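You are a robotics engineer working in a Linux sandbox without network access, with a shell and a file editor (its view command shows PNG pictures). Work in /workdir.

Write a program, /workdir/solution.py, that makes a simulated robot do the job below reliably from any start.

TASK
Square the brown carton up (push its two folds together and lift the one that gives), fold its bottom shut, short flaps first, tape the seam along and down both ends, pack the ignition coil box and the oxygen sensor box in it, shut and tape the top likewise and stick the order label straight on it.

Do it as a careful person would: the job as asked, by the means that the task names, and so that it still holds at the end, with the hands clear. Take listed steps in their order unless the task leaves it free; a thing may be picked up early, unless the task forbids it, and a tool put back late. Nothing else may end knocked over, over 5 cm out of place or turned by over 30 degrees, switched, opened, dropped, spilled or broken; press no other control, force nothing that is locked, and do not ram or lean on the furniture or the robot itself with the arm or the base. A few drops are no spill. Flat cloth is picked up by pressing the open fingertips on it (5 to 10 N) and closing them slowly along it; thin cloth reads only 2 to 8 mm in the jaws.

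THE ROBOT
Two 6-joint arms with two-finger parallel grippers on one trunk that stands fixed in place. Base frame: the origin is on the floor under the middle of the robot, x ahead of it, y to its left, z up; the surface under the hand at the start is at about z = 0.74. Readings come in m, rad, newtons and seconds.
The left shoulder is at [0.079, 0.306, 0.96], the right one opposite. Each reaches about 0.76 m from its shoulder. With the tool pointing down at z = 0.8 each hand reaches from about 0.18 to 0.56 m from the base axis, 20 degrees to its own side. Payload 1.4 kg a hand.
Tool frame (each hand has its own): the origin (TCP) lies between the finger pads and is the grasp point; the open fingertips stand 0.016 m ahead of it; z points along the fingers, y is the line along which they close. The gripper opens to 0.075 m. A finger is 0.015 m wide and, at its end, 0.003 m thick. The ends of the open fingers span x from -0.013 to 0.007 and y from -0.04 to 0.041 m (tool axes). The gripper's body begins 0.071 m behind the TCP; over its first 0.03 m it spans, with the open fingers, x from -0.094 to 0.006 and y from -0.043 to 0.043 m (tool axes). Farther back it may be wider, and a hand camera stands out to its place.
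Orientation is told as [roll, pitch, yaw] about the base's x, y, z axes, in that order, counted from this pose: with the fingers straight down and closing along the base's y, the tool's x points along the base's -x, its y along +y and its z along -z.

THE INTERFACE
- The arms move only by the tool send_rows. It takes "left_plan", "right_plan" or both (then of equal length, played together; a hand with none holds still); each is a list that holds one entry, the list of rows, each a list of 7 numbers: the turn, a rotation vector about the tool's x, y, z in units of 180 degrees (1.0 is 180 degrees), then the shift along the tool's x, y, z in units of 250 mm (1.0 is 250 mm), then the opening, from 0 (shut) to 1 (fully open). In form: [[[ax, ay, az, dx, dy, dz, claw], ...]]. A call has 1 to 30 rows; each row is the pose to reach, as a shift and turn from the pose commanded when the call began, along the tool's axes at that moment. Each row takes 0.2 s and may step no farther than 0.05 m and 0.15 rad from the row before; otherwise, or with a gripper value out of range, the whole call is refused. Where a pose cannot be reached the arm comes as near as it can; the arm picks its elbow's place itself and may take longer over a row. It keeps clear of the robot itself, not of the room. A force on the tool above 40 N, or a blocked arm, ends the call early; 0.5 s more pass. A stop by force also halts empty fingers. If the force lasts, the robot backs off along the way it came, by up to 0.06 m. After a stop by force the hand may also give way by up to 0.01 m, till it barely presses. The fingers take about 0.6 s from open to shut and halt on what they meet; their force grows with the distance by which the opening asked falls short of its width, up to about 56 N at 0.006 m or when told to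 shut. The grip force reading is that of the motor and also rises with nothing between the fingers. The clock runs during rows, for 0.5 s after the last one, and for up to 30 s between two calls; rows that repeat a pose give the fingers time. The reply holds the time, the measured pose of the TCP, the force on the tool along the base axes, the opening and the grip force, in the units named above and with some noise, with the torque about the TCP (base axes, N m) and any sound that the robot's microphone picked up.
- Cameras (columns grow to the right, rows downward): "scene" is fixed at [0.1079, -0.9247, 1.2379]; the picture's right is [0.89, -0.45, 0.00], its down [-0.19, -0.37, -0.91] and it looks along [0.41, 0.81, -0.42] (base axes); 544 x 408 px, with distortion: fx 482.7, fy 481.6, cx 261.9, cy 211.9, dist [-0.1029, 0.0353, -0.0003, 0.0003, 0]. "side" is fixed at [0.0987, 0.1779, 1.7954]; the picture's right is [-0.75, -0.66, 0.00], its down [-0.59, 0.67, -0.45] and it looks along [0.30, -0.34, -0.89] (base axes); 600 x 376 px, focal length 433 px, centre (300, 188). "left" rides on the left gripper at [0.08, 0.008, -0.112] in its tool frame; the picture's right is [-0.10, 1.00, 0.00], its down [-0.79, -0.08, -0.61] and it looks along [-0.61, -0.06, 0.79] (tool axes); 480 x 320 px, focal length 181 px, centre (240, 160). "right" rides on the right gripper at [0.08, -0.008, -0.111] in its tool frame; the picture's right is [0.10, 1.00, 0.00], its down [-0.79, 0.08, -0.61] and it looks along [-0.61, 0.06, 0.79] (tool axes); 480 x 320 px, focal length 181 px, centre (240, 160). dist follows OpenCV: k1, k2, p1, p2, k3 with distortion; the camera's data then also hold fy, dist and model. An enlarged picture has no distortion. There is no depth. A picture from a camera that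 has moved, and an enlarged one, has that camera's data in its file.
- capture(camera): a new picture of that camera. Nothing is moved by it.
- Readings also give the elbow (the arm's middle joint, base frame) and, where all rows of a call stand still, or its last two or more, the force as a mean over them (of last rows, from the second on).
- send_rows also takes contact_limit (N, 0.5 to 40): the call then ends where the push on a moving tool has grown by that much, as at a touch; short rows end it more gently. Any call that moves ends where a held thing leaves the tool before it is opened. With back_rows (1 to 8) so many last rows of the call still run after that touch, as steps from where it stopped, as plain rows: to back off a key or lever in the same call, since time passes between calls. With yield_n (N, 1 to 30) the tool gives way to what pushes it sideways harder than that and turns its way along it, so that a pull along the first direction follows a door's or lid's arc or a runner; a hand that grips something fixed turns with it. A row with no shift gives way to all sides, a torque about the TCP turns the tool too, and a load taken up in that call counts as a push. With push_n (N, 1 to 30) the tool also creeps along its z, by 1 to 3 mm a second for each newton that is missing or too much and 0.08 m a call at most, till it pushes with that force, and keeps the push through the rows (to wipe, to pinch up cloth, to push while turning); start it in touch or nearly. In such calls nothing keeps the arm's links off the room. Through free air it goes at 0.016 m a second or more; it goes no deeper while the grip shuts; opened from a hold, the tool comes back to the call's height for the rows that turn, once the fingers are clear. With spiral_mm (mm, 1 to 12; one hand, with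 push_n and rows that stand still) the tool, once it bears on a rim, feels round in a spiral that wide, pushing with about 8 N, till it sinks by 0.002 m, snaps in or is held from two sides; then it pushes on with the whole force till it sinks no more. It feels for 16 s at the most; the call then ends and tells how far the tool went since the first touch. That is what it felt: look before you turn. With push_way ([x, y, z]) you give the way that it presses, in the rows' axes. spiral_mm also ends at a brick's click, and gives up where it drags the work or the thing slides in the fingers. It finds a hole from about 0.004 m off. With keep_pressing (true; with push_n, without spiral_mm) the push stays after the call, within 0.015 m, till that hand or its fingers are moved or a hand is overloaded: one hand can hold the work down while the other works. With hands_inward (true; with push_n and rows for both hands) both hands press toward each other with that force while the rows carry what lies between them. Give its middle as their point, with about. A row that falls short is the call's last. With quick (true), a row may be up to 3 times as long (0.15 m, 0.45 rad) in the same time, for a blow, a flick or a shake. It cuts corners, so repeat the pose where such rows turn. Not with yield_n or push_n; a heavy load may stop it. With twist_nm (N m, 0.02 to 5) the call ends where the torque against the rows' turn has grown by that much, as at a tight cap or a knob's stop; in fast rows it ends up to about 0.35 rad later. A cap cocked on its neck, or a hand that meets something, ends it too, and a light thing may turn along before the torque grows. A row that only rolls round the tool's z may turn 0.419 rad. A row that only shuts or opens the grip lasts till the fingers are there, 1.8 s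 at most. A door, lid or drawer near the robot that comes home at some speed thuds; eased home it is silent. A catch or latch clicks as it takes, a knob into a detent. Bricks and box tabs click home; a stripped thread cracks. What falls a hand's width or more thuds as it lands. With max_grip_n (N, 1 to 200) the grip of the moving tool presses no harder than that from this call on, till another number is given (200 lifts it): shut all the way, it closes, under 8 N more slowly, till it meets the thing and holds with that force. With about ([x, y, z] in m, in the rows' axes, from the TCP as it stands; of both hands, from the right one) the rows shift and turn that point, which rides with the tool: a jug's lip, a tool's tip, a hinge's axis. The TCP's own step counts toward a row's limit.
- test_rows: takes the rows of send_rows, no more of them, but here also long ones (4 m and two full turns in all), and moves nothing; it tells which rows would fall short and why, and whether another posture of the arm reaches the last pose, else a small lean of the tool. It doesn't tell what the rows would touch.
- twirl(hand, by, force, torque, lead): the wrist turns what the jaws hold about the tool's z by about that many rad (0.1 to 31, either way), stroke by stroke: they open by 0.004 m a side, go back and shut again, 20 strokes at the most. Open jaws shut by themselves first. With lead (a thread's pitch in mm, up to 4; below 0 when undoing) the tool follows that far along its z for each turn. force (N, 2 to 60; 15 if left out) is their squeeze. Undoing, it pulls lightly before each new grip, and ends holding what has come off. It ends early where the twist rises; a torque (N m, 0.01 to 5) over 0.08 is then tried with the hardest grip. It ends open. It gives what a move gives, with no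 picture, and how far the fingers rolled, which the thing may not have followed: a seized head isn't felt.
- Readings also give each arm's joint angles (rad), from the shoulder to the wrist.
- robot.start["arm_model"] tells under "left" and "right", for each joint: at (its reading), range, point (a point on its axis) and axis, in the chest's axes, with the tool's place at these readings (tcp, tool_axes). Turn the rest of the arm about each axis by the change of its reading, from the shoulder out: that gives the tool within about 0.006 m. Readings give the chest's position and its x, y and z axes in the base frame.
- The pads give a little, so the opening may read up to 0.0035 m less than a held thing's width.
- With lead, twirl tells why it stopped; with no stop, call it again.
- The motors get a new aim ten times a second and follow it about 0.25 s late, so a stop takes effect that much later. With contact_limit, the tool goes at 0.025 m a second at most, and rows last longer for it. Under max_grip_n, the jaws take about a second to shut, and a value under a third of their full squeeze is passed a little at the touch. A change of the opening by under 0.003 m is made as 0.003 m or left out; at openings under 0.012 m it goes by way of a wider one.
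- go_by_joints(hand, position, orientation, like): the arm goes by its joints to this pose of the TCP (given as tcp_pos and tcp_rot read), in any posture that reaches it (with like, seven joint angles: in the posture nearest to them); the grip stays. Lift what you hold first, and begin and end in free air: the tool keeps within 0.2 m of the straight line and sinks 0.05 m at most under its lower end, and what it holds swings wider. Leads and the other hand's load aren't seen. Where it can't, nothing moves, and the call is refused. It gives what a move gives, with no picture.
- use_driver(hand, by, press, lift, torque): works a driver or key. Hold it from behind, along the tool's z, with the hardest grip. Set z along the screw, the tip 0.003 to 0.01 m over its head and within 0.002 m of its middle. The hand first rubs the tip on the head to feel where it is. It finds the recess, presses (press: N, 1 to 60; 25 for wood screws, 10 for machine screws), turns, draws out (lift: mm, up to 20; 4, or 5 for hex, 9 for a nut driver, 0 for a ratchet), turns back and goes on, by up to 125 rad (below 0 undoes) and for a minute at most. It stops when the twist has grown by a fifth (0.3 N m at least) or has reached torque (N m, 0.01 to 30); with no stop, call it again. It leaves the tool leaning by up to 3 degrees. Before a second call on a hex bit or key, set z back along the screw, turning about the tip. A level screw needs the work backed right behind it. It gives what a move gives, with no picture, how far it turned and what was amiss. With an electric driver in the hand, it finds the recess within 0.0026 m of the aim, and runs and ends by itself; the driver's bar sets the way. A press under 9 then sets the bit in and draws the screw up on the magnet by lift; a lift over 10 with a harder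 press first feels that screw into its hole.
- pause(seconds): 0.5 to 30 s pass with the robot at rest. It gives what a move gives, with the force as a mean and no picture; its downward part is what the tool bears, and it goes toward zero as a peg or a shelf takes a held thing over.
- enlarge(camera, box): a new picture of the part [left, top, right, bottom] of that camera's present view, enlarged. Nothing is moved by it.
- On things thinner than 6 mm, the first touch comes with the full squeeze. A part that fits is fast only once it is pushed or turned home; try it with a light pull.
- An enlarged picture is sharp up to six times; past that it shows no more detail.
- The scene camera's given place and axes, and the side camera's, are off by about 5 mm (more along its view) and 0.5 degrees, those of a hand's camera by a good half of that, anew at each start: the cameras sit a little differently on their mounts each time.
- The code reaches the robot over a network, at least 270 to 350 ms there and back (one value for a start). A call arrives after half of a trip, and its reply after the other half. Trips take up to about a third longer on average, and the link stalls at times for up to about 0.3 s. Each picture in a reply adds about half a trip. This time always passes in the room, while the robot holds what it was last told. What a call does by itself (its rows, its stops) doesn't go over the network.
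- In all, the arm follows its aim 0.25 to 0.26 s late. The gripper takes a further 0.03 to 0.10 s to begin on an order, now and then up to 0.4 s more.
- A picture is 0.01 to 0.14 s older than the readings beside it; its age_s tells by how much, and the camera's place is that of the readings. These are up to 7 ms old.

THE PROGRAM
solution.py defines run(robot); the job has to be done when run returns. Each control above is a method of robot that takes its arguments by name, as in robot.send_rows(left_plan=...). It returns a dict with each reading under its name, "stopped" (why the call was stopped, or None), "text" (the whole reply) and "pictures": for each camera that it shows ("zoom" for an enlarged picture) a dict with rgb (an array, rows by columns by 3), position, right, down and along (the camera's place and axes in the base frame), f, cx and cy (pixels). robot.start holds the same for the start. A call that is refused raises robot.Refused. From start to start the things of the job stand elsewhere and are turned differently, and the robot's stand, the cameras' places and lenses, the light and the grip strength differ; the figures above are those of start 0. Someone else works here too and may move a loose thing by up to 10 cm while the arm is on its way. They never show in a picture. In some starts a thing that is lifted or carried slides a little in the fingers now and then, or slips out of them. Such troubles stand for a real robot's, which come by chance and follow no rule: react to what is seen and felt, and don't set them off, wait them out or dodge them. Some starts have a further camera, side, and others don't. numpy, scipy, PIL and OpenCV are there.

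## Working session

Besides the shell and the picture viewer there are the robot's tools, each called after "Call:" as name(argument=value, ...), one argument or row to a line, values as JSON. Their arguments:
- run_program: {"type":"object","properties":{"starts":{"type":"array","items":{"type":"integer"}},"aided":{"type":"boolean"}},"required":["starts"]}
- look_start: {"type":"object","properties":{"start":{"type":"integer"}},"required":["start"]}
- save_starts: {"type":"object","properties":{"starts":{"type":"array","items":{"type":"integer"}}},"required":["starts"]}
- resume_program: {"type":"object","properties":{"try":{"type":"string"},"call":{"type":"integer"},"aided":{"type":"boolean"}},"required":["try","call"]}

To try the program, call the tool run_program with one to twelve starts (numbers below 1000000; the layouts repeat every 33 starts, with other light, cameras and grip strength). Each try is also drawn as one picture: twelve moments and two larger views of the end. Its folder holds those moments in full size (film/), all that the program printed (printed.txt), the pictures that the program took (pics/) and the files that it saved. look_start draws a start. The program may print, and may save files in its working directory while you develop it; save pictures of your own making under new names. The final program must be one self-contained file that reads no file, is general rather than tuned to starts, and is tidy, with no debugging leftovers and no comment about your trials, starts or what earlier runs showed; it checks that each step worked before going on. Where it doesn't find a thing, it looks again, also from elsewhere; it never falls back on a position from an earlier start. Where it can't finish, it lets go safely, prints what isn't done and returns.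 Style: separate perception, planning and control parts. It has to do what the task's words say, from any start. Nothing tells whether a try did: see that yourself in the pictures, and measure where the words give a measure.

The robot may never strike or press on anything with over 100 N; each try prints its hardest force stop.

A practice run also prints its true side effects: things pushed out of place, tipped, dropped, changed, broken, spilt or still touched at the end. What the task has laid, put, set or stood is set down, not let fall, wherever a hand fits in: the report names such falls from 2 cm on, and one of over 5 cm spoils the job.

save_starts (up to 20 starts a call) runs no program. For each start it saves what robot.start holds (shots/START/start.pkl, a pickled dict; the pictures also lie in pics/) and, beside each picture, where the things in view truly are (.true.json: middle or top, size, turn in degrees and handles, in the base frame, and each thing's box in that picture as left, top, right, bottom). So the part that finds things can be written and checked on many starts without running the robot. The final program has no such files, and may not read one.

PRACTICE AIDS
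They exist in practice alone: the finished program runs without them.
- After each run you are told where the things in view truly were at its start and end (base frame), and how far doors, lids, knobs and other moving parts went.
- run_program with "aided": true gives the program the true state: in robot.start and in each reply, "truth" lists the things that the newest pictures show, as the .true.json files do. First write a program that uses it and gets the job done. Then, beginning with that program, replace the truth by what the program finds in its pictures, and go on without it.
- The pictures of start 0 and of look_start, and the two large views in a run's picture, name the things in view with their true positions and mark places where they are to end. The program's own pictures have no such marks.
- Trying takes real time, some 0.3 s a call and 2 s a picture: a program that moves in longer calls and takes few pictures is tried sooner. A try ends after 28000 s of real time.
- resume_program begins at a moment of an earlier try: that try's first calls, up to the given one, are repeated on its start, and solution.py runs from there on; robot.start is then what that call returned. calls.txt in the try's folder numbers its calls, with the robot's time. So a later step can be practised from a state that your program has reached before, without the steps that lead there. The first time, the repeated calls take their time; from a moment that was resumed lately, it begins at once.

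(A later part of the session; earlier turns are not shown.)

```bash
cd /workdir; cat src/c_vision.py
```

```text
def ramp_up(v, low, high):
    return np.clip((v - low) / (high - low), 0, 1)


def sample(image, U):
    U = np.clip(U, -9, 9999).astype(np.float32)
    if not U.size:
        return np.zeros(U.shape[:-1], np.float32)
    flat = U.reshape(len(U), -1, 2)
    return cv2.remap(image, flat[..., 0], flat[..., 1], cv2.INTER_LINEAR, borderMode=cv2.BORDER_CONSTANT).reshape(U.shape[:-1])


def grid(x, y, step, z):
    return np.stack(np.meshgrid(np.arange(x[0], x[1] + 1e-6, step), np.arange(y[0], y[1] + 1e-6, step), z), -1)[:, :, 0]


class Picture:
    """A picture with its camera's pose, its colours and the depth of what hides the view."""

    def __init__(self, data, camera):
        self.camera, self.rgb, self.arm, self.grey = camera, data['rgb'], None, None
        u, _, v = np.linalg.svd(np.column_stack([data['right'], data['down'], data['along']]))
        self.told = self.T = pose(u @ v, data['position'])
        self.focal = vec(data['f'], data.get('fy', data['f']))
        self.centre = vec(data['cx'], data['cy']) - 0.5
        self.dist = data.get('dist', [0] * 5)
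        self.size = self.rgb.shape[1::-1]
        r, g, b = cv2.split(np.log(cv2.GaussianBlur(self.rgb.astype(np.float32), (0, 0), 0.6) + 12))
        self.light, self.warm, self.green = (r + g + b) / 3, r - b, g - (r + b) / 2
        self.free = np.full(self.light.shape, 9, np.float32)
        self.maps = {}

    def bend(self, x, y):
        k1, k2, p1, p2, k3 = self.dist
        r = np.minimum(x * x + y * y, 1.5)
        g = 1 + k1 * r + k2 * r * r + k3 * r ** 3
        return np.stack([x * g + 2 * p1 * x * y + p2 * (r + 2 * x * x), y * g + p1 * (r + 2 * y * y) + 2 * p2 * x * y], -1)

    def project(self, P, T=None):
        T = self.T if T is None else T
        C = (np.asarray(P) - T[:3, 3]) @ T[:3, :3]
        depth = np.maximum(C[..., 2], 0.005)
        return self.bend(C[..., 0] / depth, C[..., 1] / depth) * self.focal + self.centre

    def rays(self, U):
        want = p = (U - self.centre) / self.focal
        for _ in range(3):
            p = p + want - self.bend(p[..., 0], p[..., 1])
        D = np.concatenate([p, np.ones_like(p[..., :1])], -1) @ self.T[:3, :3].T
        return D / np.linalg.norm(D, axis=-1, keepdims=True)

    def range_to(self, P):
        return np.linalg.norm(P - self.T[:3, 3], axis=-1)

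    def shows(self, P):
        return sample(self.free, self.project(P)) > self.range_to(P)

    def hide(self, balls):
        """Notes how far the view reaches before it meets the trunk or one of these balls."""
        w, h = self.size[0] // 4, self.size[1] // 4
        U = (np.stack(np.meshgrid(np.arange(w), np.arange(h)), -1) + 0.5) * self.size / (w, h) - 0.5
        rays, offset = self.rays(U.reshape(-1, 2)), balls[:, :3] - self.T[:3, 3]
        along = rays @ offset.T
        inside = balls[:, 3] ** 2 - (offset ** 2).sum(1) + along ** 2
        depth = np.where((inside > 0) & (along > 0), along - np.sqrt(np.abs(inside)), 9).min(-1)
        depth = np.min([depth] + [part.hit(self.T[:3, 3], rays)[0] for part in TRUNK_PARTS], 0).reshape(h, w).astype(np.float32)
        self.free = cv2.erode(cv2.resize(depth, self.size, interpolation=cv2.INTER_NEAREST), np.ones((5, 5)),
                              borderType=cv2.BORDER_CONSTANT, borderValue=0)

    def table_colour(self):
        """Brightness and hue of the commonest colour where the table lies, if enough of it shows."""
        P = grid((0.33, 0.7), (-0.6, 0.35), 0.01, TABLE).reshape(-1, 3)
        U = self.project(P[self.shows(P)])
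        if len(U) < 50:
            return []
        C = np.column_stack([sample(c, U) for c in (self.light, self.warm, self.green)])
        C = C[(C[:, 0] > np.percentile(C[:, 0], 80) - 0.6) & (np.abs(C[:, 1] - 0.06) < 0.22) & (np.abs(C[:, 2] - 0.01) < 0.06)]
        return [np.median(C[C[:, 1] < np.percentile(C[:, 1], 15) + 0.1], 0)] if len(C) >= 200 else []

    def colour(self, name):
        """How much each pixel looks like that colour, from 0 to 1."""
        if name not in self.maps:
            light, warm, green = self.light - self.grey[0], self.warm - self.grey[1], self.green - self.grey[2]
            plain = ramp_up(np.abs(warm), 0.25, 0.15) * ramp_up(np.abs(green), 0.12, 0.06)
            self.maps[name] = {
                'brown': lambda: ramp_up(warm, 0.09, 0.24) * ramp_up(green / np.maximum(warm, 0.2), -0.2, -0.1),
                'red': lambda: ramp_up(warm / 2 - green, 0.12, 0.32) * ramp_up(green / np.maximum(warm, 0.2), -0.1, -0.25),
                'blue': lambda: ramp_up(-warm, 0.12, 0.32) * ramp_up(green + warm / 2, 0.05, -0.03),
                'green': lambda: ramp_up(green - np.abs(warm) / 5, 0.04, 0.15),
                'white': lambda: ramp_up(light, 0.05, 0.25) * plain,
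                'dark': lambda: ramp_up(light, -0.15, -0.4) * plain,
            }[name]().astype(np.float32)
        return self.maps[name]


def nudged(T, twist):
    return pose(from_rotvec(twist[3:]) @ T[:3, :3], T[:3, 3] + twist[:3])


def first_hit(picture, U, parts, poses):
    """For each pixel: the distance to the nearest part, its index and its normal."""
    rays, eye = picture.rays(U), picture.T[:3, 3]
    hits = [part.hit((eye - T[:3, 3]) @ T[:3, :3], rays @ T[:3, :3]) for part, T in zip(parts, poses)]
    depth = np.array([d for d, _ in hits])
    index, each = depth.argmin(0), np.arange(len(U))
    return depth[index, each], index, np.array([n @ T[:3, :3].T for (_, n), T in zip(hits, poses)])[index, each]


class Edges:
    """Points on the edges of the parts that a picture should show."""

    def __init__(self, picture, parts, poses, unseen_too=False):
        self.picture, rows = picture, []
        for k, (part, T) in enumerate(zip(parts, poses)):
            eye = (picture.T[:3, 3] - T[:3, 3]) @ T[:3, :3]
            facing = part.normals @ eye > part.offsets
            for a, b, f, g in part.edges:
                if facing[f] != facing[g] or (facing[f] and part.normals[f] @ part.normals[g] < 0.5):
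                    A, B = part.corners[a], part.corners[b]
                    sweep = np.cross(unit(A - eye), unit(B - eye))
                    count = int(min(np.linalg.norm(sweep) * picture.focal[0] / 6, np.linalg.norm(B - A) / 0.007) + 0.5)
                    out = T[:3, :3] @ unit(sweep) * np.sign(sweep @ (A - part.corners.mean(0)) + 1e-12)
                    rows += [(k, *(A + (B - A) * (i + 0.5) / count), *out) for i in range(count)]
        rows = np.array(rows).reshape(-1, 7)
        self.part, self.local, self.out = rows[:, 0].astype(int), rows[:, 1:4], rows[:, 4:]
        P = self.points(poses)
        self.U, self.depth = picture.project(P), picture.range_to(P)
        self.normal = picture.project(P + self.out * 1e-4) - self.U
        self.normal /= np.linalg.norm(self.normal, axis=1, keepdims=True) + 1e-12
        (d0, _, _), (d1, k1, n1), (d2, k2, n2) = (first_hit(picture, self.U + s * self.normal, parts, poses) for s in (-0.01, -1.3, 1.3))
        colours = np.array([part.colour for part in parts])
        self.colour = colours[self.part]
        self.outline = np.isinf(d2) | (colours[k2] != self.colour)
        d3, k3, _ = first_hit(picture, self.U + 4 * self.normal, parts, poses)
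        step = self.outline | ((n1 * n2).sum(1) < 0.95) | (np.minimum(d2, 9) - self.depth > 0.02)
        self.outline &= np.isinf(d3) | (colours[k3] != self.colour)
        keep = (d0 > self.depth - 0.002) & step & (unseen_too | picture.shows(P))
        for name in ('part', 'local', 'out', 'U', 'depth', 'normal', 'colour', 'outline'):
            setattr(self, name, getattr(self, name)[keep])

    def points(self, poses):
        T = np.array(poses)[self.part]
        return np.einsum('nij,nj->ni', T[:, :3, :3], self.local) + T[:, :3, 3]

    def offsets(self, poses, camera):
        return ((self.picture.project(self.points(poses), camera) - self.U) * self.normal).sum(1)

    def evidence(self, reach):
        """How much the picture looks like each edge, pixel by pixel across it."""
        picture, k = self.picture, np.arange(-reach, reach + 1)[None, :, None]
        if not len(self.U):
            return np.zeros((0, 2 * reach + 1), np.float32)
        line = self.U[:, None] + k * self.normal[:, None]
        beside = self.normal[:, None, ::-1] * (1.5, -1.5)

        def profile(image, kernel):
            return cv2.filter2D(sum(sample(image, line + s * beside) for s in (-1, 0, 1)) / 3, -1, np.float32([kernel]))
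        slope = np.abs(profile(picture.light, (1, 0, -1)))
        peak = slope / (slope + 0.05) * (slope / (cv2.dilate(slope, np.ones((1, 3))) + 1e-6)) ** 3 * ramp_up(slope, 0.01, 0.03)
        score = 0.6 * peak
        for name in set(self.colour):
            step = np.clip(profile(picture.colour(name), (0.2, 0.3, 0.5, 0, -0.5, -0.3, -0.2)), 0, 1)
            rows = self.outline & (self.colour == name)
            score[rows] = (step ** 2 * (0.6 + 0.6 * peak) + 0.2 * peak)[rows]
        return score * (sample(picture.free, line) > self.depth[:, None])


def settle(J, evidence, prior, mean, starts, widths):
    """From each start, the change that draws the edges onto the evidence; gives the best and its information."""
    reach = evidence.shape[1] // 2
    k, rows = np.arange(-reach, reach + 1, dtype=np.float32), np.arange(len(J))
    trust = min(0.6, 120 / max(len(J), 1))
    for width in widths:
        kernel = np.exp(-0.5 * (k[np.abs(k) <= 3 * width + 1] / width) ** 2)[None]
        mass, moment = (cv2.filter2D(e, -1, kernel, borderType=cv2.BORDER_CONSTANT) for e in (evidence, evidence * k))
        for _ in range(4):
            at = np.clip(starts @ J.T + reach, 0, 2 * reach - 1e-3)
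            i, part = at.astype(int), at % 1
            m, s = (t[rows, i] * (1 - part) + t[rows, i + 1] * part for t in (mass, moment))
            weight = trust * m / (m + 0.3 + 0.1 * width) / max(width / 2, 0.8) ** 2
            information = (J.T * weight[:, None]) @ J + prior
            starts = np.linalg.solve(information, ((weight * s / (m + 1e-9)) @ J + prior @ mean)[..., None])[..., 0]
    score = trust * np.log1p(m / 0.4).sum(1) - 0.5 * (((starts - mean) @ prior) * (starts - mean)).sum(1)
    return starts[score.argmax()], information[score.argmax()]


def fit(things, spreads, pictures, doubt):
    """Moves the things' states and the cameras until the edges match.

    doubt is the covariance of the cameras' poses. Gives the cameras' twists, the covariance of states and
    twists, and for each thing and picture how many points of the outline were found and how many sought.
    """
    parts = [part for thing in things for part in thing.parts]
    owner = np.concatenate([[i] * len(thing.parts) for i, thing in enumerate(things)])
    cuts = np.cumsum([len(thing.state) for thing in things])
    first, cameras = np.concatenate([thing.state for thing in things]), [p.T for p in pictures]
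    covariance = block_diag(np.diag(np.maximum(np.concatenate(spreads), 1e-5) ** 2), doubt)
    prior, root, n = np.linalg.inv(covariance), np.linalg.cholesky(covariance), cuts[-1]

    def posed(x):
        return [T for thing, state in zip(things, np.split(first + x[:n], cuts)) for T in thing.poses(state)]

    def aimed(x):
        return [nudged(T, twist) for T, twist in zip(cameras, x[n:].reshape(-1, 6))]
    x, rng = np.zeros(len(prior)), np.random.default_rng(0)
    for scatter, count, widths in ((1, 40, (12, 7, 4, 2.5)), (0.4, 16, (6, 3, 1.5)), (0, 1, (2, 1.2)), (0, 1, (1,))):
        poses = posed(x)
        for picture, T in zip(pictures, aimed(x)):
            picture.T = T
        edges = [Edges(picture, parts, poses) for picture in pictures]
        J = []
        for i, step in enumerate(np.eye(len(x)) * 1e-4):
            moved = posed(x + step) if i < n else poses
            J.append(np.concatenate([e.offsets(moved, T) for e, T in zip(edges, aimed(x + step))]) / 1e-4)
        J = np.array(J).T
        if len(J) < 10:
            return np.zeros(len(doubt)), covariance, np.zeros((2, len(things), len(pictures)))
        reach = int(min(110, 8 + 3 * widths[0] + 2.5 * scatter * np.median(np.linalg.norm(J @ root, axis=1))))
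        evidence = np.vstack([e.evidence(reach) for e in edges])
        starts = rng.normal(size=(count, len(x))) @ root.T * scatter * np.linspace(0, 1.5, count)[:, None]
        change, information = settle(J, evidence, prior, -x, starts, widths)
        x = x + change
    for thing, state in zip(things, np.split(first + x[:n], cuts)):
        thing.state = state
    for picture, T in zip(pictures, aimed(x)):
        picture.T = T
    found = evidence[:, reach - 2:reach + 3].max(1) > 0.25
    counts = np.zeros((2, len(things), len(pictures)))
    for i, (e, hits) in enumerate(zip(edges, np.split(found, np.cumsum([len(e.U) for e in edges])))):
        counts[..., i] = [np.bincount(owner[e.part], weights, len(things)) for weights in (e.outline & hits, e.outline)]
    return x[n:], np.linalg.inv(information), counts


def swing(thing, index, pictures):
    """Turns a flap to the angle at which its edges stand out most, if that is clearly another one."""
    def agreement(angle):
        state = np.where(np.arange(len(thing.state)) == index, angle, thing.state)
        hits = np.vstack([Edges(picture, thing.parts, thing.poses(state)).evidence(12).reshape(-1, 5, 5).max(2) for picture in pictures])
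        return (np.minimum(hits, 0.4) @ (-0.25, -0.15, 1, -0.15, -0.25) - 0.06).sum() - 4 * min(abs(angle - thing.state[index]) / 0.3, 1), state
    thing.state = max(map(agreement, np.radians(np.arange(-8, 96, 4))), key=lambda result: result[0])[1]


def likely_places(thing, pictures, count=3):
    """Places over the table where a patch of the first part's colour and size shows."""
    corners = thing.corners()
    patch = np.vstack([c for c, part in zip(corners, thing.parts) if isinstance(thing, Carton) or part is thing.parts[0]])
    P = grid((0.12, 0.95), (-0.85, 0.5), 0.01, patch[:, 2].mean())
    seen = [p.shows(P) for p in pictures]
    share = sum(sample(p.colour(thing.parts[0].colour), p.project(P)) * s for p, s in zip(pictures, seen)) / (sum(seen) + 0.5)
    size = np.linalg.norm(patch[:, :2].std(0)) / 0.025
    blob = cv2.GaussianBlur(share ** 2, (0, 0), size) - cv2.GaussianBlur(share ** 2, (0, 0), 2 * size)
    peaks = np.where(blob >= cv2.dilate(blob, np.ones((11, 11))), blob, -1).ravel()
    return P.reshape(-1, 3)[np.argsort(-peaks)[:count], :2], apply(inv(thing.frame), patch.mean(0))


def search(thing, pictures):
    """Puts the thing where its outline fits the pictures best, anywhere on the table."""
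    places, middle = likely_places(thing, pictures)
    margin = 0.03 * np.linalg.norm(np.ptp(np.vstack(thing.corners()), axis=0)) + 0.003
    shifts = grid(both(5 * margin), both(5 * margin), margin, 0).reshape(-1, 1, 3)
    best = -np.inf, thing.state
    for place in places:
        for yaw in np.radians(thing.yaws):
            state = np.r_[place - (rot(Z, yaw) @ middle)[:2], yaw, thing.state[3:]]
            poses, score = thing.poses(state), np.zeros(len(shifts))
            for picture in (p for p in pictures if p.shows(vec(*place, TABLE + middle[2]) + 2 * shifts).any()):
                edges = Edges(picture, thing.parts, poses, unseen_too=True)
                chosen = np.flatnonzero(edges.outline)[::edges.outline.sum() // 50 + 1]
                for name in set(edges.colour[chosen]):
                    rows = chosen[edges.colour[chosen] == name]
                    P, out = edges.points(poses)[rows] + shifts, edges.out[rows] * margin
                    inside, outside = (sample(picture.colour(name), picture.project(P + s * out)) for s in (-1, 1))
                    score += ((inside - outside * 0.8 - 0.1) * picture.shows(P)).sum(1) / len(chosen)
            if score.max() > best[0]:
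                state[:2] += shifts[score.argmax(), 0, :2]
                best = score.max(), state
    thing.state = best[1]


def table_edge(pictures, things):
    """The table's near edge as a frame whose x points onto the table: the nearest clear line before the things."""
    along = np.arange(-0.6, 0.35, 0.01)
    depths, slopes = np.arange(0.12, 0.42, 0.002), np.arange(-0.3, 0.3, 0.005)
    P = grid((-0.1, 0.64), (along[0], along[-1]), 0.002, TABLE)
    votes, seen = 0, 0.3
    for picture in pictures:
        U, shown = picture.project(P), cv2.erode(picture.shows(P).astype(np.float32), np.ones((3, 15)))
        slope = sum(np.abs(cv2.filter2D(cv2.blur(sample(c, U), (1, 5)), -1, np.float32([(-1, -1, 0, 1, 1)]))) * w
                    for c, w in ((picture.light, 1), (picture.warm, 2)))
        slope = np.maximum(slope - cv2.blur(slope, (21, 1)), 0)
        votes, seen = votes + cv2.dilate(slope / (slope + 0.06), np.ones((1, 3))) * shown, seen + shown
    votes = (votes / seen)[::5].astype(np.float32)
    lines = depths[:, None, None] + slopes[:, None] * along
    support = votes[np.arange(len(along)), np.round((lines + 0.1) / 0.002).astype(int)].mean(-1)
    for thing in things:
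        support *= depths[:, None] + slopes * thing.state[1] < thing.state[0] - 0.02
    i, j = np.unravel_index((support * (1 + 3 * depths[:, None])).argmax(), support.shape)
    return flat_pose(depths[i], 0, -math.atan(slopes[j]))


def tape_contrast(carton, pictures):
    """How much warmer in hue than the board beside it the track is: down one end, along the seam and down the other end."""
    def contrast(picture, along, height, normal):
        P = apply(top, [(x * side, along, height) for x in (0.008, 0.013, 0.038, 0.045) for side in (1, -1)])
        if picture.shows(P).all() and unit(picture.T[:3, 3] - P[0]) @ top[:3, :3] @ normal > 0.25:
            return sample(picture.warm, picture.project(P)) @ np.repeat((0.25, -0.25), 4)
        return np.nan
    top, end, depths = carton.top, LENGTH / 2 + BOARD, (-0.041, -0.024, -0.008)
    track = [(-end, z, -Y) for z in depths] + [(y, BOARD / 2, Z) for y in np.linspace(*both(0.097), 12)] + [(end, z, Y) for z in depths[::-1]]
    return np.fmax.reduce([[contrast(picture, *spot) for spot in track] for picture in pictures])


def area_inside(item, carton, pictures):
    """The share of the item's top that shows in the open carton."""
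    P = apply(carton.frame, grid(both(WIDTH / 2), both(LENGTH / 2), 0.005, item.size[2] + 2 * BOARD).reshape(-1, 3))
    shown = [sample(p.colour(item.parts[0].colour), p.project(P))
             * (first_hit(p, p.project(P), carton.parts, carton.poses(carton.state))[0] > p.range_to(P)) for p in pictures]
    return (np.max(shown, 0) > 0.4).sum() * 0.005 ** 2 / (item.size[0] * item.size[1])


class Calibration:
    """A Kalman filter for how far the arms and the cameras truly lie from their readings."""
    OFFSET, DRIFT, FLEX, BASE, MOUNT = slice(0, 6), slice(6, 12), slice(12, 14), slice(14, 17), slice(17, 23)
    ARM_DOUBT = [rad(1.8)] * 6 + [rad(0.15)] * 6 + [0.0003, 0.0015] + [0.005] * 3 + [0.002] * 3 + [rad(0.3)] * 3
    CAMERA_DOUBT = [0.006] * 3 + [rad(0.5)] * 3
    NOISE = [0.0007] * 3 + [rad(0.12)] * 3
    GIVE = vec(0.0012, 0.007)

    def __init__(self):
        self.where = {'left': np.arange(23), 'right': 23 + np.arange(23), 'scene': 46 + np.arange(6), 'side': 52 + np.arange(6)}
        self.first = np.square(self.ARM_DOUBT * 2 + self.CAMERA_DOUBT * 2)
        self.x, self.P = 0 * self.first, np.diag(self.first)

    def of(self, name):
        return self.x[self.where[name]]

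    def joint_errors(self, side, torque):
        x = self.of(side)
        return x[self.OFFSET] + x[self.DRIFT] + np.repeat(self.GIVE + x[self.FLEX], 3) * torque

    def base_error(self, side):
        return self.of(side)[self.BASE]

    def forget(self, side, travel):
        """The part of an arm's error that belongs to its posture fades as the joints travel."""
        keep = np.ones(len(self.x))
        keep[self.where[side][self.DRIFT]] = math.exp(-travel / 2)
        self.x, self.P = self.x * keep, self.P * np.outer(keep, keep) + np.diag(self.first * (1 - keep ** 2))

    def aim(self, picture):
        """Gives the picture its camera's likeliest pose, and tells how that depends on the errors."""
        x, H = self.of(picture.camera), np.zeros((6, len(self.x)))
        if picture.arm is None:
            picture.T, slopes = nudged(picture.told, x), np.eye(6)
        else:
            kin, q, torque = picture.arm
            true = q + self.joint_errors(picture.camera, torque)
            T = shifted(kin.fk(true) @ inv(kin.fk(q)) @ picture.told, x[self.BASE])
            J, axes = kin.jacobian(true, T[:3, 3]), np.kron(np.eye(2), T[:3, :3])
            picture.T = nudged(T, axes @ x[self.MOUNT])
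            slopes = np.hstack([J, J, (J * torque).reshape(6, 2, 3).sum(2), np.eye(6, 3), axes])
        H[:, self.where[picture.camera]] = slopes
        return H

    def doubt(self, H):
        return H @ self.P @ H.T + np.diag(np.square(self.NOISE * (len(H) // 6)))

    def learn(self, H, twists, covariance):
        doubt = self.doubt(H)
        gain = self.P @ H.T @ np.linalg.inv(doubt)
        self.x, self.P = self.x + gain @ twists, self.P + gain @ (covariance - doubt) @ gain.T

    def learn_mount(self, side, point, ray):
        """A point of the gripper, given in its camera's frame, was seen along this ray."""
        H, across = np.zeros((3, len(self.x))), np.eye(3) - np.outer(ray, ray)
        H[:, self.where[side][self.MOUNT]] = across @ np.hstack([np.eye(3), np.cross(np.eye(3), point).T])
        gain = self.P @ H.T @ np.linalg.inv(H @ self.P @ H.T + 0.0004 ** 2 * np.eye(3))
        self.x, self.P = self.x + gain @ (across @ point - H @ self.x), self.P - gain @ H @ self.P


def fingertip(picture, tip, root):
    """The pixel at the end of the dark finger that runs from root to about tip, if it stands out."""
    tip, root = picture.project([tip, root])
    way, length = unit(tip - root), np.linalg.norm(tip - root)
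    dark, bright = sample(picture.light, np.array([root, tip + way * length / 2]))
    regions = cv2.connectedComponents((picture.light < np.logaddexp(dark, bright) - math.log(2)).astype(np.uint8))[1]
    U = np.argwhere(regions == regions[int(root[1]), int(root[0])])[:, ::-1]
    U = U[np.linalg.norm(U - tip, axis=1) < 1.1 * length]
    end = U[U @ way > (U @ way).max() - 1.5].mean(0)
    return end if bright - dark > 0.4 and np.linalg.norm(end - tip) < 0.4 * length else None


class Eyes:
    """Takes pictures, finds the things in them and keeps the calibration up to date."""

    def __init__(self, robot, hands, calibration):
        self.robot, self.hands, self.calibration = robot, {hand.side: hand for hand in hands}, calibration
        self.first = {name: Picture(data, name) for name, data in robot.start['pictures'].items()}
        self.mounts = {side: inv(hand.kin.fk(hand.q)) @ self.first[side].told for side, hand in self.hands.items()}
        self.fixed = [name for name in self.first if name not in self.hands]
        self.greys = {name: [] for name in self.first}

    def place(self, picture):
        """Sets the camera's pose, and marks what the arms hide."""
        hand = self.hands.get(picture.camera)
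        picture.arm = hand and (hand.kin, hand.kin.ik(picture.told @ inv(self.mounts[hand.side]))[0], hand.torque)
        self.calibration.aim(picture)
        balls = []
        for other in self.hands.values():
            P, r = arm_balls(other.kin, other.kin.ik(other.pose)[0][None], hand_balls(other.width))
            balls.append(np.c_[P[0], r][:-3] if other is hand else np.c_[P[0], r + 0.01])
        picture.hide(np.vstack(balls))
        return picture

    def preview(self, camera):
        """A stand-in for the picture that the camera would take now."""
        picture, hand = self.first[camera], self.hands.get(camera)
        if hand:
            picture.told = hand.kin.fk(hand.q) @ self.mounts[camera]
        return self.place(picture)

    def picture(self, camera, around=None):
        """A new picture; with points given, an enlarged one that holds them."""
        if around is None:
            picture = self.place(Picture(self.robot.capture(camera=camera)['pictures'][camera], camera))
            self.greys[camera] += picture.table_colour()
        else:
            preview = self.preview(camera)
            U = preview.project(around)
            low = np.clip(U.min(0), 0, np.subtract(preview.size, 40))
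            box = [int(v) for v in (*low, *np.clip(U.max(0), low + 40, preview.size))]
            picture = self.place(Picture(self.robot.enlarge(camera=camera, box=box)['pictures']['zoom'], camera))
        greys = self.greys[camera] or [(np.median(picture.light), 0.05, 0.01)]
        picture.grey = np.r_[greys[-1][0], np.median(greys, 0)[1:]]
        return picture

    def pictures(self, thing, most=3):
        """New pictures from the cameras that have the best view of the thing."""
        def worth(camera):
            return Edges(self.preview(camera), thing.parts, thing.poses(thing.state)).outline.sum()
        worths = {camera: worth(camera) for camera in self.first}
        cameras = [*self.hands, *sorted(self.fixed, key=worths.get, reverse=True)]
        return [self.picture(camera) for camera in [c for c in cameras if worths[c] >= 0.3 * max(worths.values())][:most]]

    def aim(self, pictures):
        return np.vstack([self.calibration.aim(picture) for picture in pictures])

    def match(self, things, spreads, pictures):
        """Fits the things to the pictures, without those that disagree; gives the share of the outline found, or 0."""
        states, pictures = [thing.state for thing in things], list(pictures)
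        while pictures:
            H = self.aim(pictures)
            twists, covariance, (found, sought) = fit(things, spreads, pictures, self.calibration.doubt(H))
            by_picture = (found.sum(0) + 4) / (sought.sum(0) + 6)
            if by_picture.min() > 0.5 and all(found.sum(1) > 0.5 * sought.sum(1) + 3):
                self.calibration.learn(H, twists, covariance[-len(H):, -len(H):])
                return found.sum() / sought.sum()
            for thing, state in zip(things, states):
                thing.state = state
            if by_picture.max() < 0.75:
                break
            del pictures[by_picture.argmin()]
        return 0

    def follow(self, thing, spread, pictures):
        """Fits a thing that is about where it is thought to be; flaps in doubt are tried at all angles."""
        state, loose = thing.state, [i for i in range(4, len(spread)) if spread[i] >= Carton.LOOSE and isinstance(thing, Carton)]
        if loose:
            fit([thing], [spread], pictures, self.calibration.doubt(self.aim(pictures)))
            for index in loose:
                swing(thing, index, pictures)
        found = self.match([thing], [spread], pictures)
        thing.state = thing.state if found else state
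        return found

    def find(self, thing, pictures):
        """Searches the whole table for the thing."""
        state = thing.state
        self.aim(pictures)
        search(thing, pictures)
        found = self.follow(thing, thing.spread(0.015, 0.15, *thing.play), pictures)
        thing.state = thing.state if found else state
        return found

    def locate(self, thing, spread, pictures):
        return self.follow(thing, spread, pictures) or self.find(thing, pictures)

    def settle_stance(self, carton, pictures):
        """Decides whether the carton has come into its new stance or is still in the former one."""
        results = []
        for carton.stance, carton.state in ((carton.stance, carton.state), carton.former):
            results.append((self.find(carton, pictures), carton.stance, carton.state))
        found, carton.stance, carton.state = max(results)
        carton.former = None if found else carton.former
        return found

    def measure_mount(self, hand):
        """Learns from the open fingertips how the camera sits on the hand."""
        T = hand.kin.fk(hand.q)
        picture = self.picture(hand.side, apply(hand.pose, [(0.004, y, z) for y in both(0.055) for z in (-0.03, 0.06)]))
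        picture.T = picture.told
        for y in both(hand.width / 2 + 0.002):
            tip, root = apply(T, [(0.004, y, 0.016), (0.004, y, -0.016)])
            pixel = fingertip(picture, tip, root)
            if pixel is not None:
                self.calibration.learn_mount(hand.side, apply(inv(picture.T), tip), picture.rays(pixel) @ picture.T[:3, :3])
```

```bash
cd /workdir; cat src/d_plan.py src/d_strokes.py src/e_control.py
```

```text
FINGER_BALLS = 14


def hand_balls(width):
    """Balls (x, y, z, radius) in the tool frame that cover the gripper and its camera."""
    finger = [(0.002, 0.001, 0.011, 0.006), (-0.006, 0.003, -0.004, 0.011), (-0.01, 0.007, -0.025, 0.016),
              (-0.03, 0.006, -0.025, 0.012), (-0.01, 0.012, -0.052, 0.02), (-0.048, 0.01, -0.048, 0.015),
              (-0.083, 0.01, -0.06, 0.015)]
    balls = [(x, s * (y + width / 2), z, r) for x, y, z, r in finger for s in (1, -1)]
    balls += [(x, y, -0.076, 0.016) for x in (-0.008, -0.044, -0.08) for y in (-0.03, 0, 0.03)]
    balls += [(-0.044, 0, -0.11, 0.033), (-0.044, 0, -0.166, 0.04), (0.01, 0, -0.123, 0.012), (0.045, 0, -0.123, 0.012),
              (0.085, 0, -0.123, 0.024)]
    return np.array(balls)


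def arm_balls(kin, Q, balls):
    """Centres (postures x balls x 3) and radii of the balls that cover an arm and what it carries."""
    (shoulder, elbow, wrist, centre), R, tcp = kin.chain(Q)
    across = np.cross(Z, (shoulder - kin.base) / kin.offset)
    motor = np.cross(across, (wrist - centre) / kin.link)
    links = [elbow + (wrist - elbow) * s for s in (0, 0.25, 0.5, 0.75, 1)] + [(shoulder + elbow) / 2, centre + motor * 0.035, centre + motor * 0.072]
    centres = np.concatenate([np.stack(links, 1), np.einsum('nij,mj->nmi', R, balls[:, :3]) + tcp[:, None]], 1)
    return centres, np.r_[0.055, 0.04, 0.04, 0.04, 0.045, 0.045, 0.035, 0.036, balls[:, 3]]


def clearance(kin, Q, balls, blocks, other=None):
    """For each posture, the least gap to the table, the trunk, the upper arm, the blocks and the other arm's balls."""
    P, r = arm_balls(kin, np.atleast_2d(Q), balls)
    gaps = [P[..., 2] - TABLE] + [b.distance(P) for b in TRUNK + list(blocks)]
    for s in (0.25, 0.5, 0.75, 1):
        upper = P[:, :1] * (1 - s) + kin.base * s
        gaps.append(np.linalg.norm(P - upper, axis=2) - 0.045 + (np.arange(len(r)) < 6))
    if other is not None:
        gaps.append((cdist(P.reshape(-1, 3), other[0][0]) - other[1]).min(1).reshape(P.shape[:2]))
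    return (np.min(gaps, 0) - r).min(1)


def route(kin, q0, q1, room, margin=0.035):
    """A short, smooth way between two postures that keeps the margin where it can; room(Q) gives the gaps."""
    s = np.linspace(0, 1, 25)[:, None]
    line = q0 + (q1 - q0) * s
    ends = room(line[[0, -1]])
    want = np.minimum(margin, np.minimum(ends[0] + 0.15 * s, ends[1] + 0.15 * (1 - s)))[:, 0]
    if np.all(room(line) >= want - 0.003):
        return line
    low, high = np.minimum(kin.range[:, 0] + 0.06, line.min(0)), np.maximum(kin.range[:, 1] - 0.06, line.max(0))
    low[2] = min(0.75, line[:, 2].min())
    bumps = np.sin(math.pi * s * (1, 2, 3)) / (1, 2, 3)
    rng, best = np.random.default_rng(0), np.zeros((3, 6))
    for spread in (0.4, 0.3, 0.2, 0.15, 0.1, 0.07, 0.05):
        bends = best + rng.normal(size=(70, 3, 6)) * spread * rng.uniform(0, 1.5, (70, 1, 1))
        bends[0] = best
        Q = np.clip(line + bumps @ bends, low, high)
        short = np.maximum(0, want - room(Q.reshape(-1, 6)).reshape(len(Q), -1))
        cost = np.linalg.norm(np.diff(Q, axis=1), axis=2).sum(1) + 20 * short.sum(1) + 150 * short.max(1)
        best, way = bends[cost.argmin()], Q[cost.argmin()]
    return way


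def paced(kin, way):
    """Postures along a way, a row apart, that slow down at both ends."""
    poses = [kin.fk(q) for q in way]
    rows = np.cumsum([0] + [max(np.divide(gap(A, B), (0.042, 0.125))) + 1e-6 for A, B in zip(poses, poses[1:])])
    steps = np.r_[0.5, np.ones(math.ceil(rows[-1] - 1)), 0.5]
    return np.column_stack([np.interp(np.cumsum(steps) / steps.sum() * rows[-1], rows, c) for c in way.T])


def moved_balls(T, balls):
    return np.c_[apply(T, balls[:, :3]), balls[:, 3]]


TIP, OPEN, NONE = vec(0.002, 0, 0.016), 0.075, np.zeros(3)


class Setback(Exception):
    """A step did not go as planned."""


class Aim:
    """A true pose of the tool, what it exerts there, its opening, and the share of its load that it bears."""

    def __init__(self, T, force=NONE, at=TIP, torque=NONE, width=None, bears=1.0):
        self.T, self.width, self.bears = T, width, bears
        self.wrench = np.r_[force, np.cross(T[:3, :3] @ at, force) + torque]

    def but(self, **changes):
        aim = Aim(self.T)
        vars(aim).update(vars(self), **changes)
        return aim

    def towards(self, goal, s):
        goal = goal.but(width=self.width) if goal.width is None else goal
        mixed = {name: getattr(self, name) * (1 - s) + getattr(goal, name) * s for name in ('wrench', 'width', 'bears')}
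        return self.but(T=blend(self.T, goal.T, s), **mixed)


def touch(F, axes, point, force=NONE, at=TIP, torque=NONE, **more):
    """The aim that puts a point of the tool at a place; the axes, the place and the forces are in the frame F."""
    return Aim(F @ pose(axes, point - axes @ at), F[:3, :3] @ force, at, F[:3, :3] @ torque, **more)


def reachable(hand, strokes, want=0.06, blocks=None, touching=FINGER_BALLS):
    """The first of these strokes that the hand can make with room to spare, else the one that comes nearest.

    With blocks given, all of the arm but the balls that may be touching has to stay clear of them.
    """
    tried = []
    for stroke in strokes:
        room = hand.margin(stroke) / want
        if blocks is not None and room > 0:
            gaps = clearance(hand.kin, [hand.kin.ik(aim.T)[0] for aim in stroke], hand_balls(0)[touching:], blocks)
            room = min(room, math.exp(gaps.min() / 0.015 - 1))
        tried.append((room, -len(tried), stroke))
        if room > 1:
            break
    return max(tried)[2]


def eased(hand, aim, at=TIP):
    """The aim, leaned away from the shoulder as far as is needed to reach it."""
    side, tried = np.cross(aim.T[:3, 3] - hand.kin.base, Z), []
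    for angle in range(0, 60, 2):
        R = rot(side, rad(angle)) @ aim.T[:3, :3]
        leaned = aim.but(T=pose(R, apply(aim.T, at) - R @ at))
        tried.append((hand.posture(leaned)[2][:4].min(), -angle, leaned))
        if tried[-1][0] > 0.065:
            break
    return max(tried)[2]


def above(hand, T, height, **more):
    return eased(hand, Aim(shifted(T, Z * height), **more))


VIEWS = (((0.2, 0.22), (0.5, 0.1), (0.2, -0.42), (0.5, -0.42)), ((0.25, 0.05), (0.55, -0.1), (0.25, -0.5), (0.6, -0.3)),
         ((0.38, 0.3), (0.6, 0.1), (0.3, -0.25), (0.55, -0.2)), ((0.3, 0.1), (0.45, 0.25), (0.36, -0.55), (0.55, -0.55)))


def viewpoint(hand, eye, target):
    """The aim with which the hand's camera looks at the target past the fingertips, from as near the eye as it can."""
    def view(place):
        axes = tool_axes(target - place, hand.kin.base - target - Z) @ rot(Y, rad(15))
        return [touch(np.eye(4), axes, place, at=vec(0.08, 0, -0.112), width=OPEN)]
    shifts = sorted(itertools.product((0, -0.04, 0.04, -0.08, 0.08), repeat=3), key=np.linalg.norm)
    return reachable(hand, (view(eye + shift) for shift in shifts), 0.1)[0]


def grasp_at(point, lean, turned=False):
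    """The tool's pose in a thing's frame: jaws across it, and fingers that lean toward the camera's side."""
    return pose(rot(Z, math.pi * turned) @ rot(Y, -rad(lean)) @ tool_axes(-Z, X), point)


def can_grasp(hand, T, blocks):
    q, margin = hand.kin.ik(T)
    standing = [block for block in blocks if block.T[2, 3] > TABLE + 0.01]
    return (margin > 0.05 and clearance(hand.kin, q, hand_balls(OPEN), standing)[0] > 0.006
            and hand.margin([Aim(T, 3 * Z), Aim(shifted(T, 0.015 * Z), 3 * Z)]) > 0.03)


def free_places(thing, places, blocks, edge):
    """Those of the places (x, y, yaw) where the thing lies well on the table and clear of the blocks."""
    for place in places:
        T = flat_pose(*place)
        P = apply(T, thing.balls[:, :3])
        if (apply(inv(edge), apply(T, thing.parts[0].corners))[:, 0].min() > 0.025
                and all((block.distance(P) - thing.balls[:, 3]).min() > 0.02 for block in blocks)):
            yield T


def plan_carry(thing, hands, places, blocks):
    """A hand, a grasp and one of the places, such that the hand can take the thing there; else None."""
    places = list(itertools.islice(places, 150))
    for lean, back, hand, turned in itertools.product((-10, 10, -25, -40, -52), (0, 0.035), hands, (True, False)):
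        grasp = grasp_at(thing.handle + X * back * (-1 if turned else 1), lean, turned)
        if (lean < -45 or not back) and can_grasp(hand, thing.frame @ grasp, blocks):
            for place in places:
                if can_grasp(hand, place @ grasp, blocks):
                    return hand, grasp, place


def tan(degrees):
    return math.tan(rad(degrees))


def dragging(hand, frames, spot):
    """A fingertip presses on a spot of the flat carton and leads it through the frames."""
    def at(F, height, force=NONE):
        point = apply(F, (*spot, 2 * BOARD + height))
        out = unit((point - hand.kin.base) * (1, 1, 0))
        return eased(hand, touch(np.eye(4), tool_axes(out * 0.15 - Z, -out), point, force, width=0))
    pulls = [unit(apply(B, (*spot, 0)) - apply(A, (*spot, 0)) + 0.002 * Z) * (3, 3, 0) for A, B in zip(frames, frames[1:])]
    return ([at(frames[0], 0.04), at(frames[0], 0.004), at(frames[0], 0, -7 * Z)]
            + [at(F, 0, pull - 7 * Z) for F, pull in zip(frames[1:], pulls)] + [at(frames[-1], 0), at(frames[-1], 0.05)])


def hooking(hand, thing, end, camera):
    """The shut fingers go behind one end of the thing and draw it toward the shoulder."""
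    far, axes = -np.sign(apply(inv(thing.frame), hand.kin.base)[1]), tool_axes(-Z, X * camera)
    return [eased(hand, touch(thing.frame, axes, end + (0, far * (thing.width / 2 + y), z), at=NONE, width=0), NONE)
            for y, z in ((0.012, 0.09), (0.012, 0.03), (0.012, 0), (-0.06, 0), (-0.045, 0.07))]


class Squaring:
    """The left fingertip stops the left fold, while the right fold is pushed against it and lifted in the right jaws' notch."""
    END, LEFT_TIP, RIGHT_TIP = (LENGTH + WIDTH) / 2, TIP - 0.003 * Y, TIP + 0.007 * Y

    def __init__(self, frame):
        self.left_frame = self.right_frame = frame

    @staticmethod
    def axes(lean, forward):
        return rot(Y, -rad(forward)) @ rot(X, rad(lean)) @ DOWN

    def left(self, push, lean=30, out=0.0, up=0.0):
        return touch(self.left_frame, self.axes(-lean, 5), vec(0, self.END + out, 0.003 + up),
                     vec(0, -push, 0 if up else -3), self.LEFT_TIP, width=0)

    def right(self, angle, push, lift, lean=45, out=0.0, up=0.0):
        turn = rot(X, -rad(angle))
        return touch(self.right_frame, self.axes(lean, 3 + angle / 10), vec(0, WIDTH - self.END, 0.004 + up) - turn @ Y * (WIDTH + out),
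                     turn @ (0, push, lift), self.RIGHT_TIP, width=0.008)

    def feel(self, left, right, angle):
        """Takes the places of the folds from fingertips that touch them and the table."""
        self.left_frame = shifted(self.left_frame, left.point(self.LEFT_TIP) - apply(self.left(0).T, self.LEFT_TIP))
        self.right_frame = shifted(self.right_frame, right.point(self.RIGHT_TIP) - apply(self.right(angle, 0, 0).T, self.RIGHT_TIP))

    def opening(self, angle):
        start = [row for row in ((2, 22, -2), (8, 22, 0.8), (14, 16, 1), (22, 11, 1.2), (33, 9, 1.4), (45, 8, 1.6)) if row[0] >= angle]
        arc = [row for row in ((60, 4, 45), (75, 2.5, 45), (90, 1, 45), (103, 0.5, 40)) if row[0] >= angle]
        return ([self.left(push * math.cos(rad(a)), 30 - a / 6) for a, push, _ in start] + [self.left(push, 24) for _, push, _ in arc],
                [self.right(*row) for row in start] + [self.right(a, 7, 1.7, lean) for a, _, lean in arc])

    def overbending(self):
        """Past square, so that the tube springs back to square."""
        return ([self.right(*row) for row in ((115, 5, 1.8, 33), (127, 3.5, 2, 26), (140, 2, 2, 20), (152, 1, 2, 15))]
                + [self.right(a, 0, 0, 15, out) for a, out in ((135, 0.005), (120, 0.01), (105, 0.02), (95, 0.04))])


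def by_upper_flap(F, crease, pitch, back=0.05, **more):
    """The jaws hold the flap that points at the robot, with its crease at that place of the frame F."""
    return touch(F, tool_axes(rot(Y, rad(pitch)) @ X, -Y), vec(*crease), at=Z * back, **more)


def vaulting(start, crease, end):
    """The tube is lifted till it hangs by its flap, and tipped onto its other end."""
    lift = [by_upper_flap(start, (crease[0] + x, crease[1] + y, z), pitch)
            for x, y, z, pitch in ((0, 0.008, 0.19, 38), (0.01, 0.016, 0.228, 60), (0.02, 0.016, 0.25, 78))]
    return lift + [by_upper_flap(end, rot(Y, -rad(tilt)) @ (WIDTH, y, HEIGHT + FLAP) + (-WIDTH / 2, 0, up), 78)
                   for tilt, y, up in ((18, 0, 0.025), (16, 0.003, 0), (8, 0.008, 0), (0, 0.012, 0))]


def ramping(hand, crease, depth, swivel):
    """The slanted back of the shut fingers folds a short flap in, and their tip bends it on into the tube."""
    def at(point, lean, force=NONE, up_finger=0.0):
        contact = vec(-0.003 - up_finger, 0, 0.016 - up_finger)
        axes = tool_axes(-Z - X * tan(lean), rot(Z, rad(swivel)) @ -X)
        return eased(hand, touch(crease, axes, vec(*point), vec(*force), contact, width=0), contact)
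    folding = [at((0.003, 0, height), 30, up_finger=0.014) for height in (0.125, 0.087)]
    folding += [at(rot(Y, rad(a)) @ (-0.002, 0, FLAP), lean, (down * tan(45 - lean), 0, -down), 0.014)
                for a, lean, down in ((0, 30, 7), (20, 30, 8), (40, 30, 8), (55, 33, 7), (70, 36, 6), (85, 38, 6))]
    folding += [at((x, 0, z), lean, (-out, 0, -down)) for x, z, lean, down, out in
                ((0.057, 0.002, 20, 6, 0), (0.057, 0, 0, 6, 0), (0.054, -0.015, 0, 5, 0), (0.052, -depth, 0, 4, 1))]
    return folding + [at((0.054, 0, -0.02), 0, -2 * Z), at((0.057, 0, 0), 0), at((0.057, 0, 0.035), 0), at((0.057, 0, 0.1), 15)]


def by_flap_end(crease, angle, pitch, torque=0.0, out=0.0, **more):
    """The jaws hold a long flap from its left end, so lightly set in that they miss the flap opposite."""
    up, end = rot(Y, rad(angle)) @ Z, Y * np.sign(crease[:3, 1] @ (-0.5, 1, 0))
    point, force = up * 0.068 + end * (LENGTH / 2 - 0.029 + 0.0004 * pitch + out), -Z * (torque / 0.15 + 1.5 * bool(torque))
    return touch(crease, tool_axes(-end - up * tan(pitch), -up), point - up * tan(pitch) * 0.02, force,
                 torque=Y * torque + np.cross(end * 0.05 - point, force), **more)


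def onto_flap(crease, angle, pitch):
    return [by_flap_end(crease, angle, pitch, out=0.065, width=OPEN if angle < 25 else 0.03), by_flap_end(crease, angle, pitch)]


def rolling_over(crease, angle, pitch):
    """A long flap is rolled nearly flat, and back to where it will rest."""
    rolls = ((15, 0.2), (32, 0.4), (45, 0.5), (60, 0.55), (70, 0.55), (77, 0.55), (45, 0))
    return [*onto_flap(crease, angle, pitch), *[by_flap_end(crease, max(a, angle), pitch, torque) for a, torque in rolls],
            by_flap_end(crease, 45, pitch, out=0.055)]


def leading(crease, angle, pitch, shift):
    return [*onto_flap(crease, angle, pitch), *[by_flap_end(blend(crease, shift @ crease, s), angle, pitch) for s in (1 / 3, 2 / 3, 1)],
            by_flap_end(shifted(shift @ crease, 0.004 * Z), angle, pitch, out=0.055)]


def bridging(top, height, press=0.0):
    """One fingertip on each short flap."""
    return touch(top, tool_axes(X * tan(28) - Z, -X), vec(0.015, 0, height), -Z * press, width=OPEN)


def straddling(top, height, press=0.0, width=OPEN, across=0.0, along=0.06):
    """One fingertip on each long flap."""
    return touch(top, tool_axes(-Z - Y * tan(33), Y), vec(across, along, height), -Z * press, width=width)


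def steadying(top, height, press=0.0, push=0.0):
    """The shut fingers hold the carton down beside the gun's track."""
    return touch(top, tool_axes((-tan(38), -tan(40), -1), Y), vec(0.056, 0, height), vec(0, push, -press), width=0)


def rolling(top, along, height, lean):
    """The gun's pose with its roller at a place in the plane of the seam."""
    axes = rot(X, -rad(lean)) @ tool_axes(-X, -Z)
    return top @ pose(axes, (0, along, height) - axes @ Gun.ROLLER)


def turning(hand, top, left, out=0.0, up=0.0, push=0.0):
    """A fingertip near a corner of an end wall; left is the sign of that end."""
    axes = tool_axes(-Z - Y * 0.55, -X) if left > 0 else tool_axes(-Z + Y * 0.1, Y)
    return eased(hand, touch(top, axes, vec(0.055 * left, (0.112 + out) * left, up - 0.02), -Y * push * left, width=0))


def pinching(F, left, x, z, out=0.0, push=0.0):
    """A fingertip that points at an end wall, as a pivot for the carton."""
    axes = tool_axes((0.15, -0.8, -0.56) if left > 0 else (0.3, 0.8, -0.52), -X)
    return touch(F, axes, vec(x, (0.109 + out) * left, z), vec(0, -left, 0.06) * push, width=0)


def packing(hand, item, frame, first, camera):
    """The first item is set against the far wall, the second beside it; camera is the sign of the camera's end."""
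    tilt, entry, across = (22, 0.014, 0.058 - item.width / 2) if first else (6, -0.008, item.width / 2 - 0.041)
    axes = rot(Y, -rad(tilt)) @ rot(Z, camera * math.pi / 2) @ grasp_at(NONE, Item.LEAN)[:3, :3]
    floor = 2 * BOARD + item.handle[2] * math.cos(rad(tilt)) + item.width / 2 * math.sin(rad(tilt))
    return [eased(hand, touch(frame, axes, vec(x, 0.015 * camera, floor + height), at=NONE), NONE)
            for x, height in ((entry, 0.2), (entry, 0.16), (entry, 0.12), (across, 0.06), (across, 0.002))]


def by_label_end(F, swivel, pitch, camera, back=0.0, up=0.0, **more):
    """The jaws, one above the other, at the near end of a label that lies along the x of F."""
    way = rot(Z, rad(swivel)) @ X
    return touch(F, tool_axes(way - Z * tan(pitch), np.cross(Z, way) * camera), vec(-0.04, 0, up) - way * back, **more)


class Hand:
    """One arm: its readings, its last order, and the order that an aim calls for."""
    STIFFNESS = vec(80, 80, 80, 10, 10, 10)
    FRICTION = np.radians((0.16, 0.48, 0.4, 0.34, 0.32, 0.2))

    def __init__(self, side, start, calibration):
        self.side, self.calibration = side, calibration
        self.kin = Kinematics(start['arm_model'][side], vec(*start['chest position']))
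        self.load = self.grasp = None
        self.trim, self.lag = np.zeros(6), np.zeros(6)
        self.read(start)
        self.ordered = self.wanted = self.q
        self.aim = Aim(self.pose, width=self.width)

    def read(self, reply):
        self.q = self.kin.ik(pose(from_rpy(reply[self.side + '_tcp_rot']), reply[self.side + '_tcp_pos']))[0]
        self.width = reply[self.side + '_gripper_width']

    @property
    def torque(self):
        """What bends the joints: the arm's weight, and whatever holds the motors back from their order."""
        return self.kin.weight(self.q) - self.STIFFNESS * (self.ordered - self.trim - self.lag - self.q)

    @property
    def pose(self):
        true = self.q + self.calibration.joint_errors(self.side, self.torque)
        return shifted(self.kin.fk(true), self.calibration.base_error(self.side))

    def point(self, at=TIP):
        return apply(self.pose, at)

    def balls(self):
        balls = hand_balls(max(self.width, self.aim.width))
        return np.vstack([balls, moved_balls(inv(self.grasp), self.load.balls)]) if self.load else balls

    def posture(self, aim):
        """The readings that go with an aim, the order that brings them about, and its distances from the limits."""
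        T = shifted(aim.T, -self.calibration.base_error(self.side))
        q = self.kin.ik(T)[0]
        wrench = aim.wrench
        if self.load:
            wrench = wrench + Aim(aim.T, Z * self.load.weight * aim.bears, apply(inv(self.grasp), self.load.middle)).wrench
        effort = wrench @ self.kin.jacobian(q)
        reading = q - self.calibration.joint_errors(self.side, self.kin.weight(q) - effort)
        order = reading + effort / self.STIFFNESS + self.trim
        return reading, order, np.minimum(self.kin.margins(order), self.kin.margins(q) + 0.1) - 10 * gap(self.kin.fk(q), T)[0]

    def margin(self, aims):
        return min(self.posture(aim)[2].min() for aim in aims)


class Rig:
    """Turns aims into rows."""

    def __init__(self, robot, calibration):
        self.robot = robot
        self.hands = self.left, self.right = [Hand(side, robot.start, calibration) for side in ('left', 'right')]

    def read(self, reply):
        for hand in self.hands:
            hand.read(reply)
        return reply

    def other(self, hand):
        return self.left if hand is self.right else self.right

    def pause(self, seconds):
        self.read(self.robot.pause(seconds=seconds))

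    def relax(self, hand):
        """Orders the arm to where it is, so that its order is known."""
        T = hand.kin.fk(hand.q)
        hand.ordered = hand.wanted = hand.q
        hand.lag = np.zeros(6)
        hand.aim = Aim(hand.pose, width=hand.aim.width, bears=0)
        with contextlib.suppress(self.robot.Refused):
            self.read(self.robot.go_by_joints(hand=hand.side, position=T[:3, 3].tolist(), orientation=to_rpy(T[:3, :3]).tolist(),
                                              like=np.insert(hand.q, 2, 0).tolist()))

    def send(self, orders, **options):
        """orders: for each hand, up to 30 rows of six joint angles and the opening."""
        plans = {}
        for hand, rows in orders.items():
            steps = [inv(hand.kin.fk(hand.ordered)) @ hand.kin.fk(row[:6]) for row in rows]
            plans[hand.side + '_plan'] = [[np.r_[rotvec(D[:3, :3]) / math.pi, D[:3, 3] / 0.25, np.clip(row[6] / OPEN, 0, 1)].tolist()
                                           for D, row in zip(steps, rows)]]
        try:
            reply = self.read(self.robot.send_rows(**plans, **options))
        except self.robot.Refused as refusal:
            reply = {'stopped': str(refusal)}
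        for hand, rows in orders.items():
            hand.ordered, hand.aim.width = rows[-1, :6], rows[-1, 6]
        if reply['stopped'] or 'approached as far as' in reply['text']:
            for hand in orders:
                self.relax(hand)
            raise Setback(reply['stopped'] or 'an arm fell short of its aim')

    def play(self, plans, **options):
        """plans: for each hand, equally many aims; rows are put in between where the steps are too long."""
        orders, sizes = {}, []
        for hand, aims in plans.items():
            rows = [np.r_[hand.ordered, hand.aim.width]]
            for aim in aims:
                wanted, order, margins = hand.posture(aim)
                if margins.min() < -0.2:
                    raise Setback('a pose is out of the %s hand\'s reach' % hand.side)
                hand.lag, hand.wanted = np.clip(hand.lag + 2 * (wanted - hand.wanted), -hand.FRICTION, hand.FRICTION), wanted
                rows.append(np.r_[np.clip(order + hand.lag, *(hand.kin.range + (0.01, -0.01)).T), aim.width])
            poses = [hand.kin.fk(row[:6]) for row in rows]
            sizes.append([max(np.divide(gap(A, B), (0.047, 0.14))) for A, B in zip(poses, poses[1:])])
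            orders[hand] = np.array(rows)
        ticks = np.r_[0, np.cumsum(np.floor(np.max(sizes, 0)) + 1)]
        for part in np.array_split(np.arange(ticks[-1]) + 1, math.ceil(ticks[-1] / 30)):
            self.send({hand: np.column_stack([np.interp(part, ticks, c) for c in rows.T]) for hand, rows in orders.items()}, **options)
        for hand, aims in plans.items():
            hand.aim = aims[-1]

    def move(self, goals, step=0.008, rest=0, **options):
        """goals: for each hand, equally many aims that the hands pass together, at about step metres a row."""
        plans = {hand: [hand.aim] for hand in goals}
        for aims in zip(*goals.values()):
            count = 1
            for hand, aim in zip(goals, aims):
                last = plans[hand][-1]
                shift, turn = gap(*(hand.kin.fk(hand.posture(a)[1]) for a in (last, aim)))
                count = max(count, round(shift / step), round(turn / (0.05 + 2.5 * step)))
            for hand, aim in zip(goals, aims):
                plans[hand] += [plans[hand][-1].towards(aim, (k + 1) / count) for k in range(count)]
        self.play({hand: plan[1:] + plan[-1:] * rest for hand, plan in plans.items()}, **options)

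    def grip(self, hand, width, squeeze=200):
        aim = hand.aim.towards(hand.aim, 1)
        aim.width = width
        self.play({hand: [aim] * (4 if squeeze == 200 else 8)}, max_grip_n=squeeze)

    def travel(self, hand, goal, blocks):
        """Goes round the blocks and the other arm to a goal in free air, and notes there how the arm sags."""
        if goal.width is not None and not hand.load:
            hand.aim.width = goal.width
        other = self.other(hand)
        kin, balls, still = hand.kin, hand.balls(), arm_balls(other.kin, other.kin.ik(other.pose)[0][None], other.balls())
        way = route(kin, kin.ik(hand.aim.T)[0], kin.ik(goal.T)[0], lambda Q: clearance(kin, Q, balls, blocks, still))
        aims = [Aim(kin.fk(q), width=hand.aim.width) for q in paced(kin, way)]
        self.play({hand: aims + [aims[-1].towards(goal, 1)] * 2})
        hand.trim = np.clip(hand.trim + hand.wanted - hand.q, -0.05, 0.05)
```

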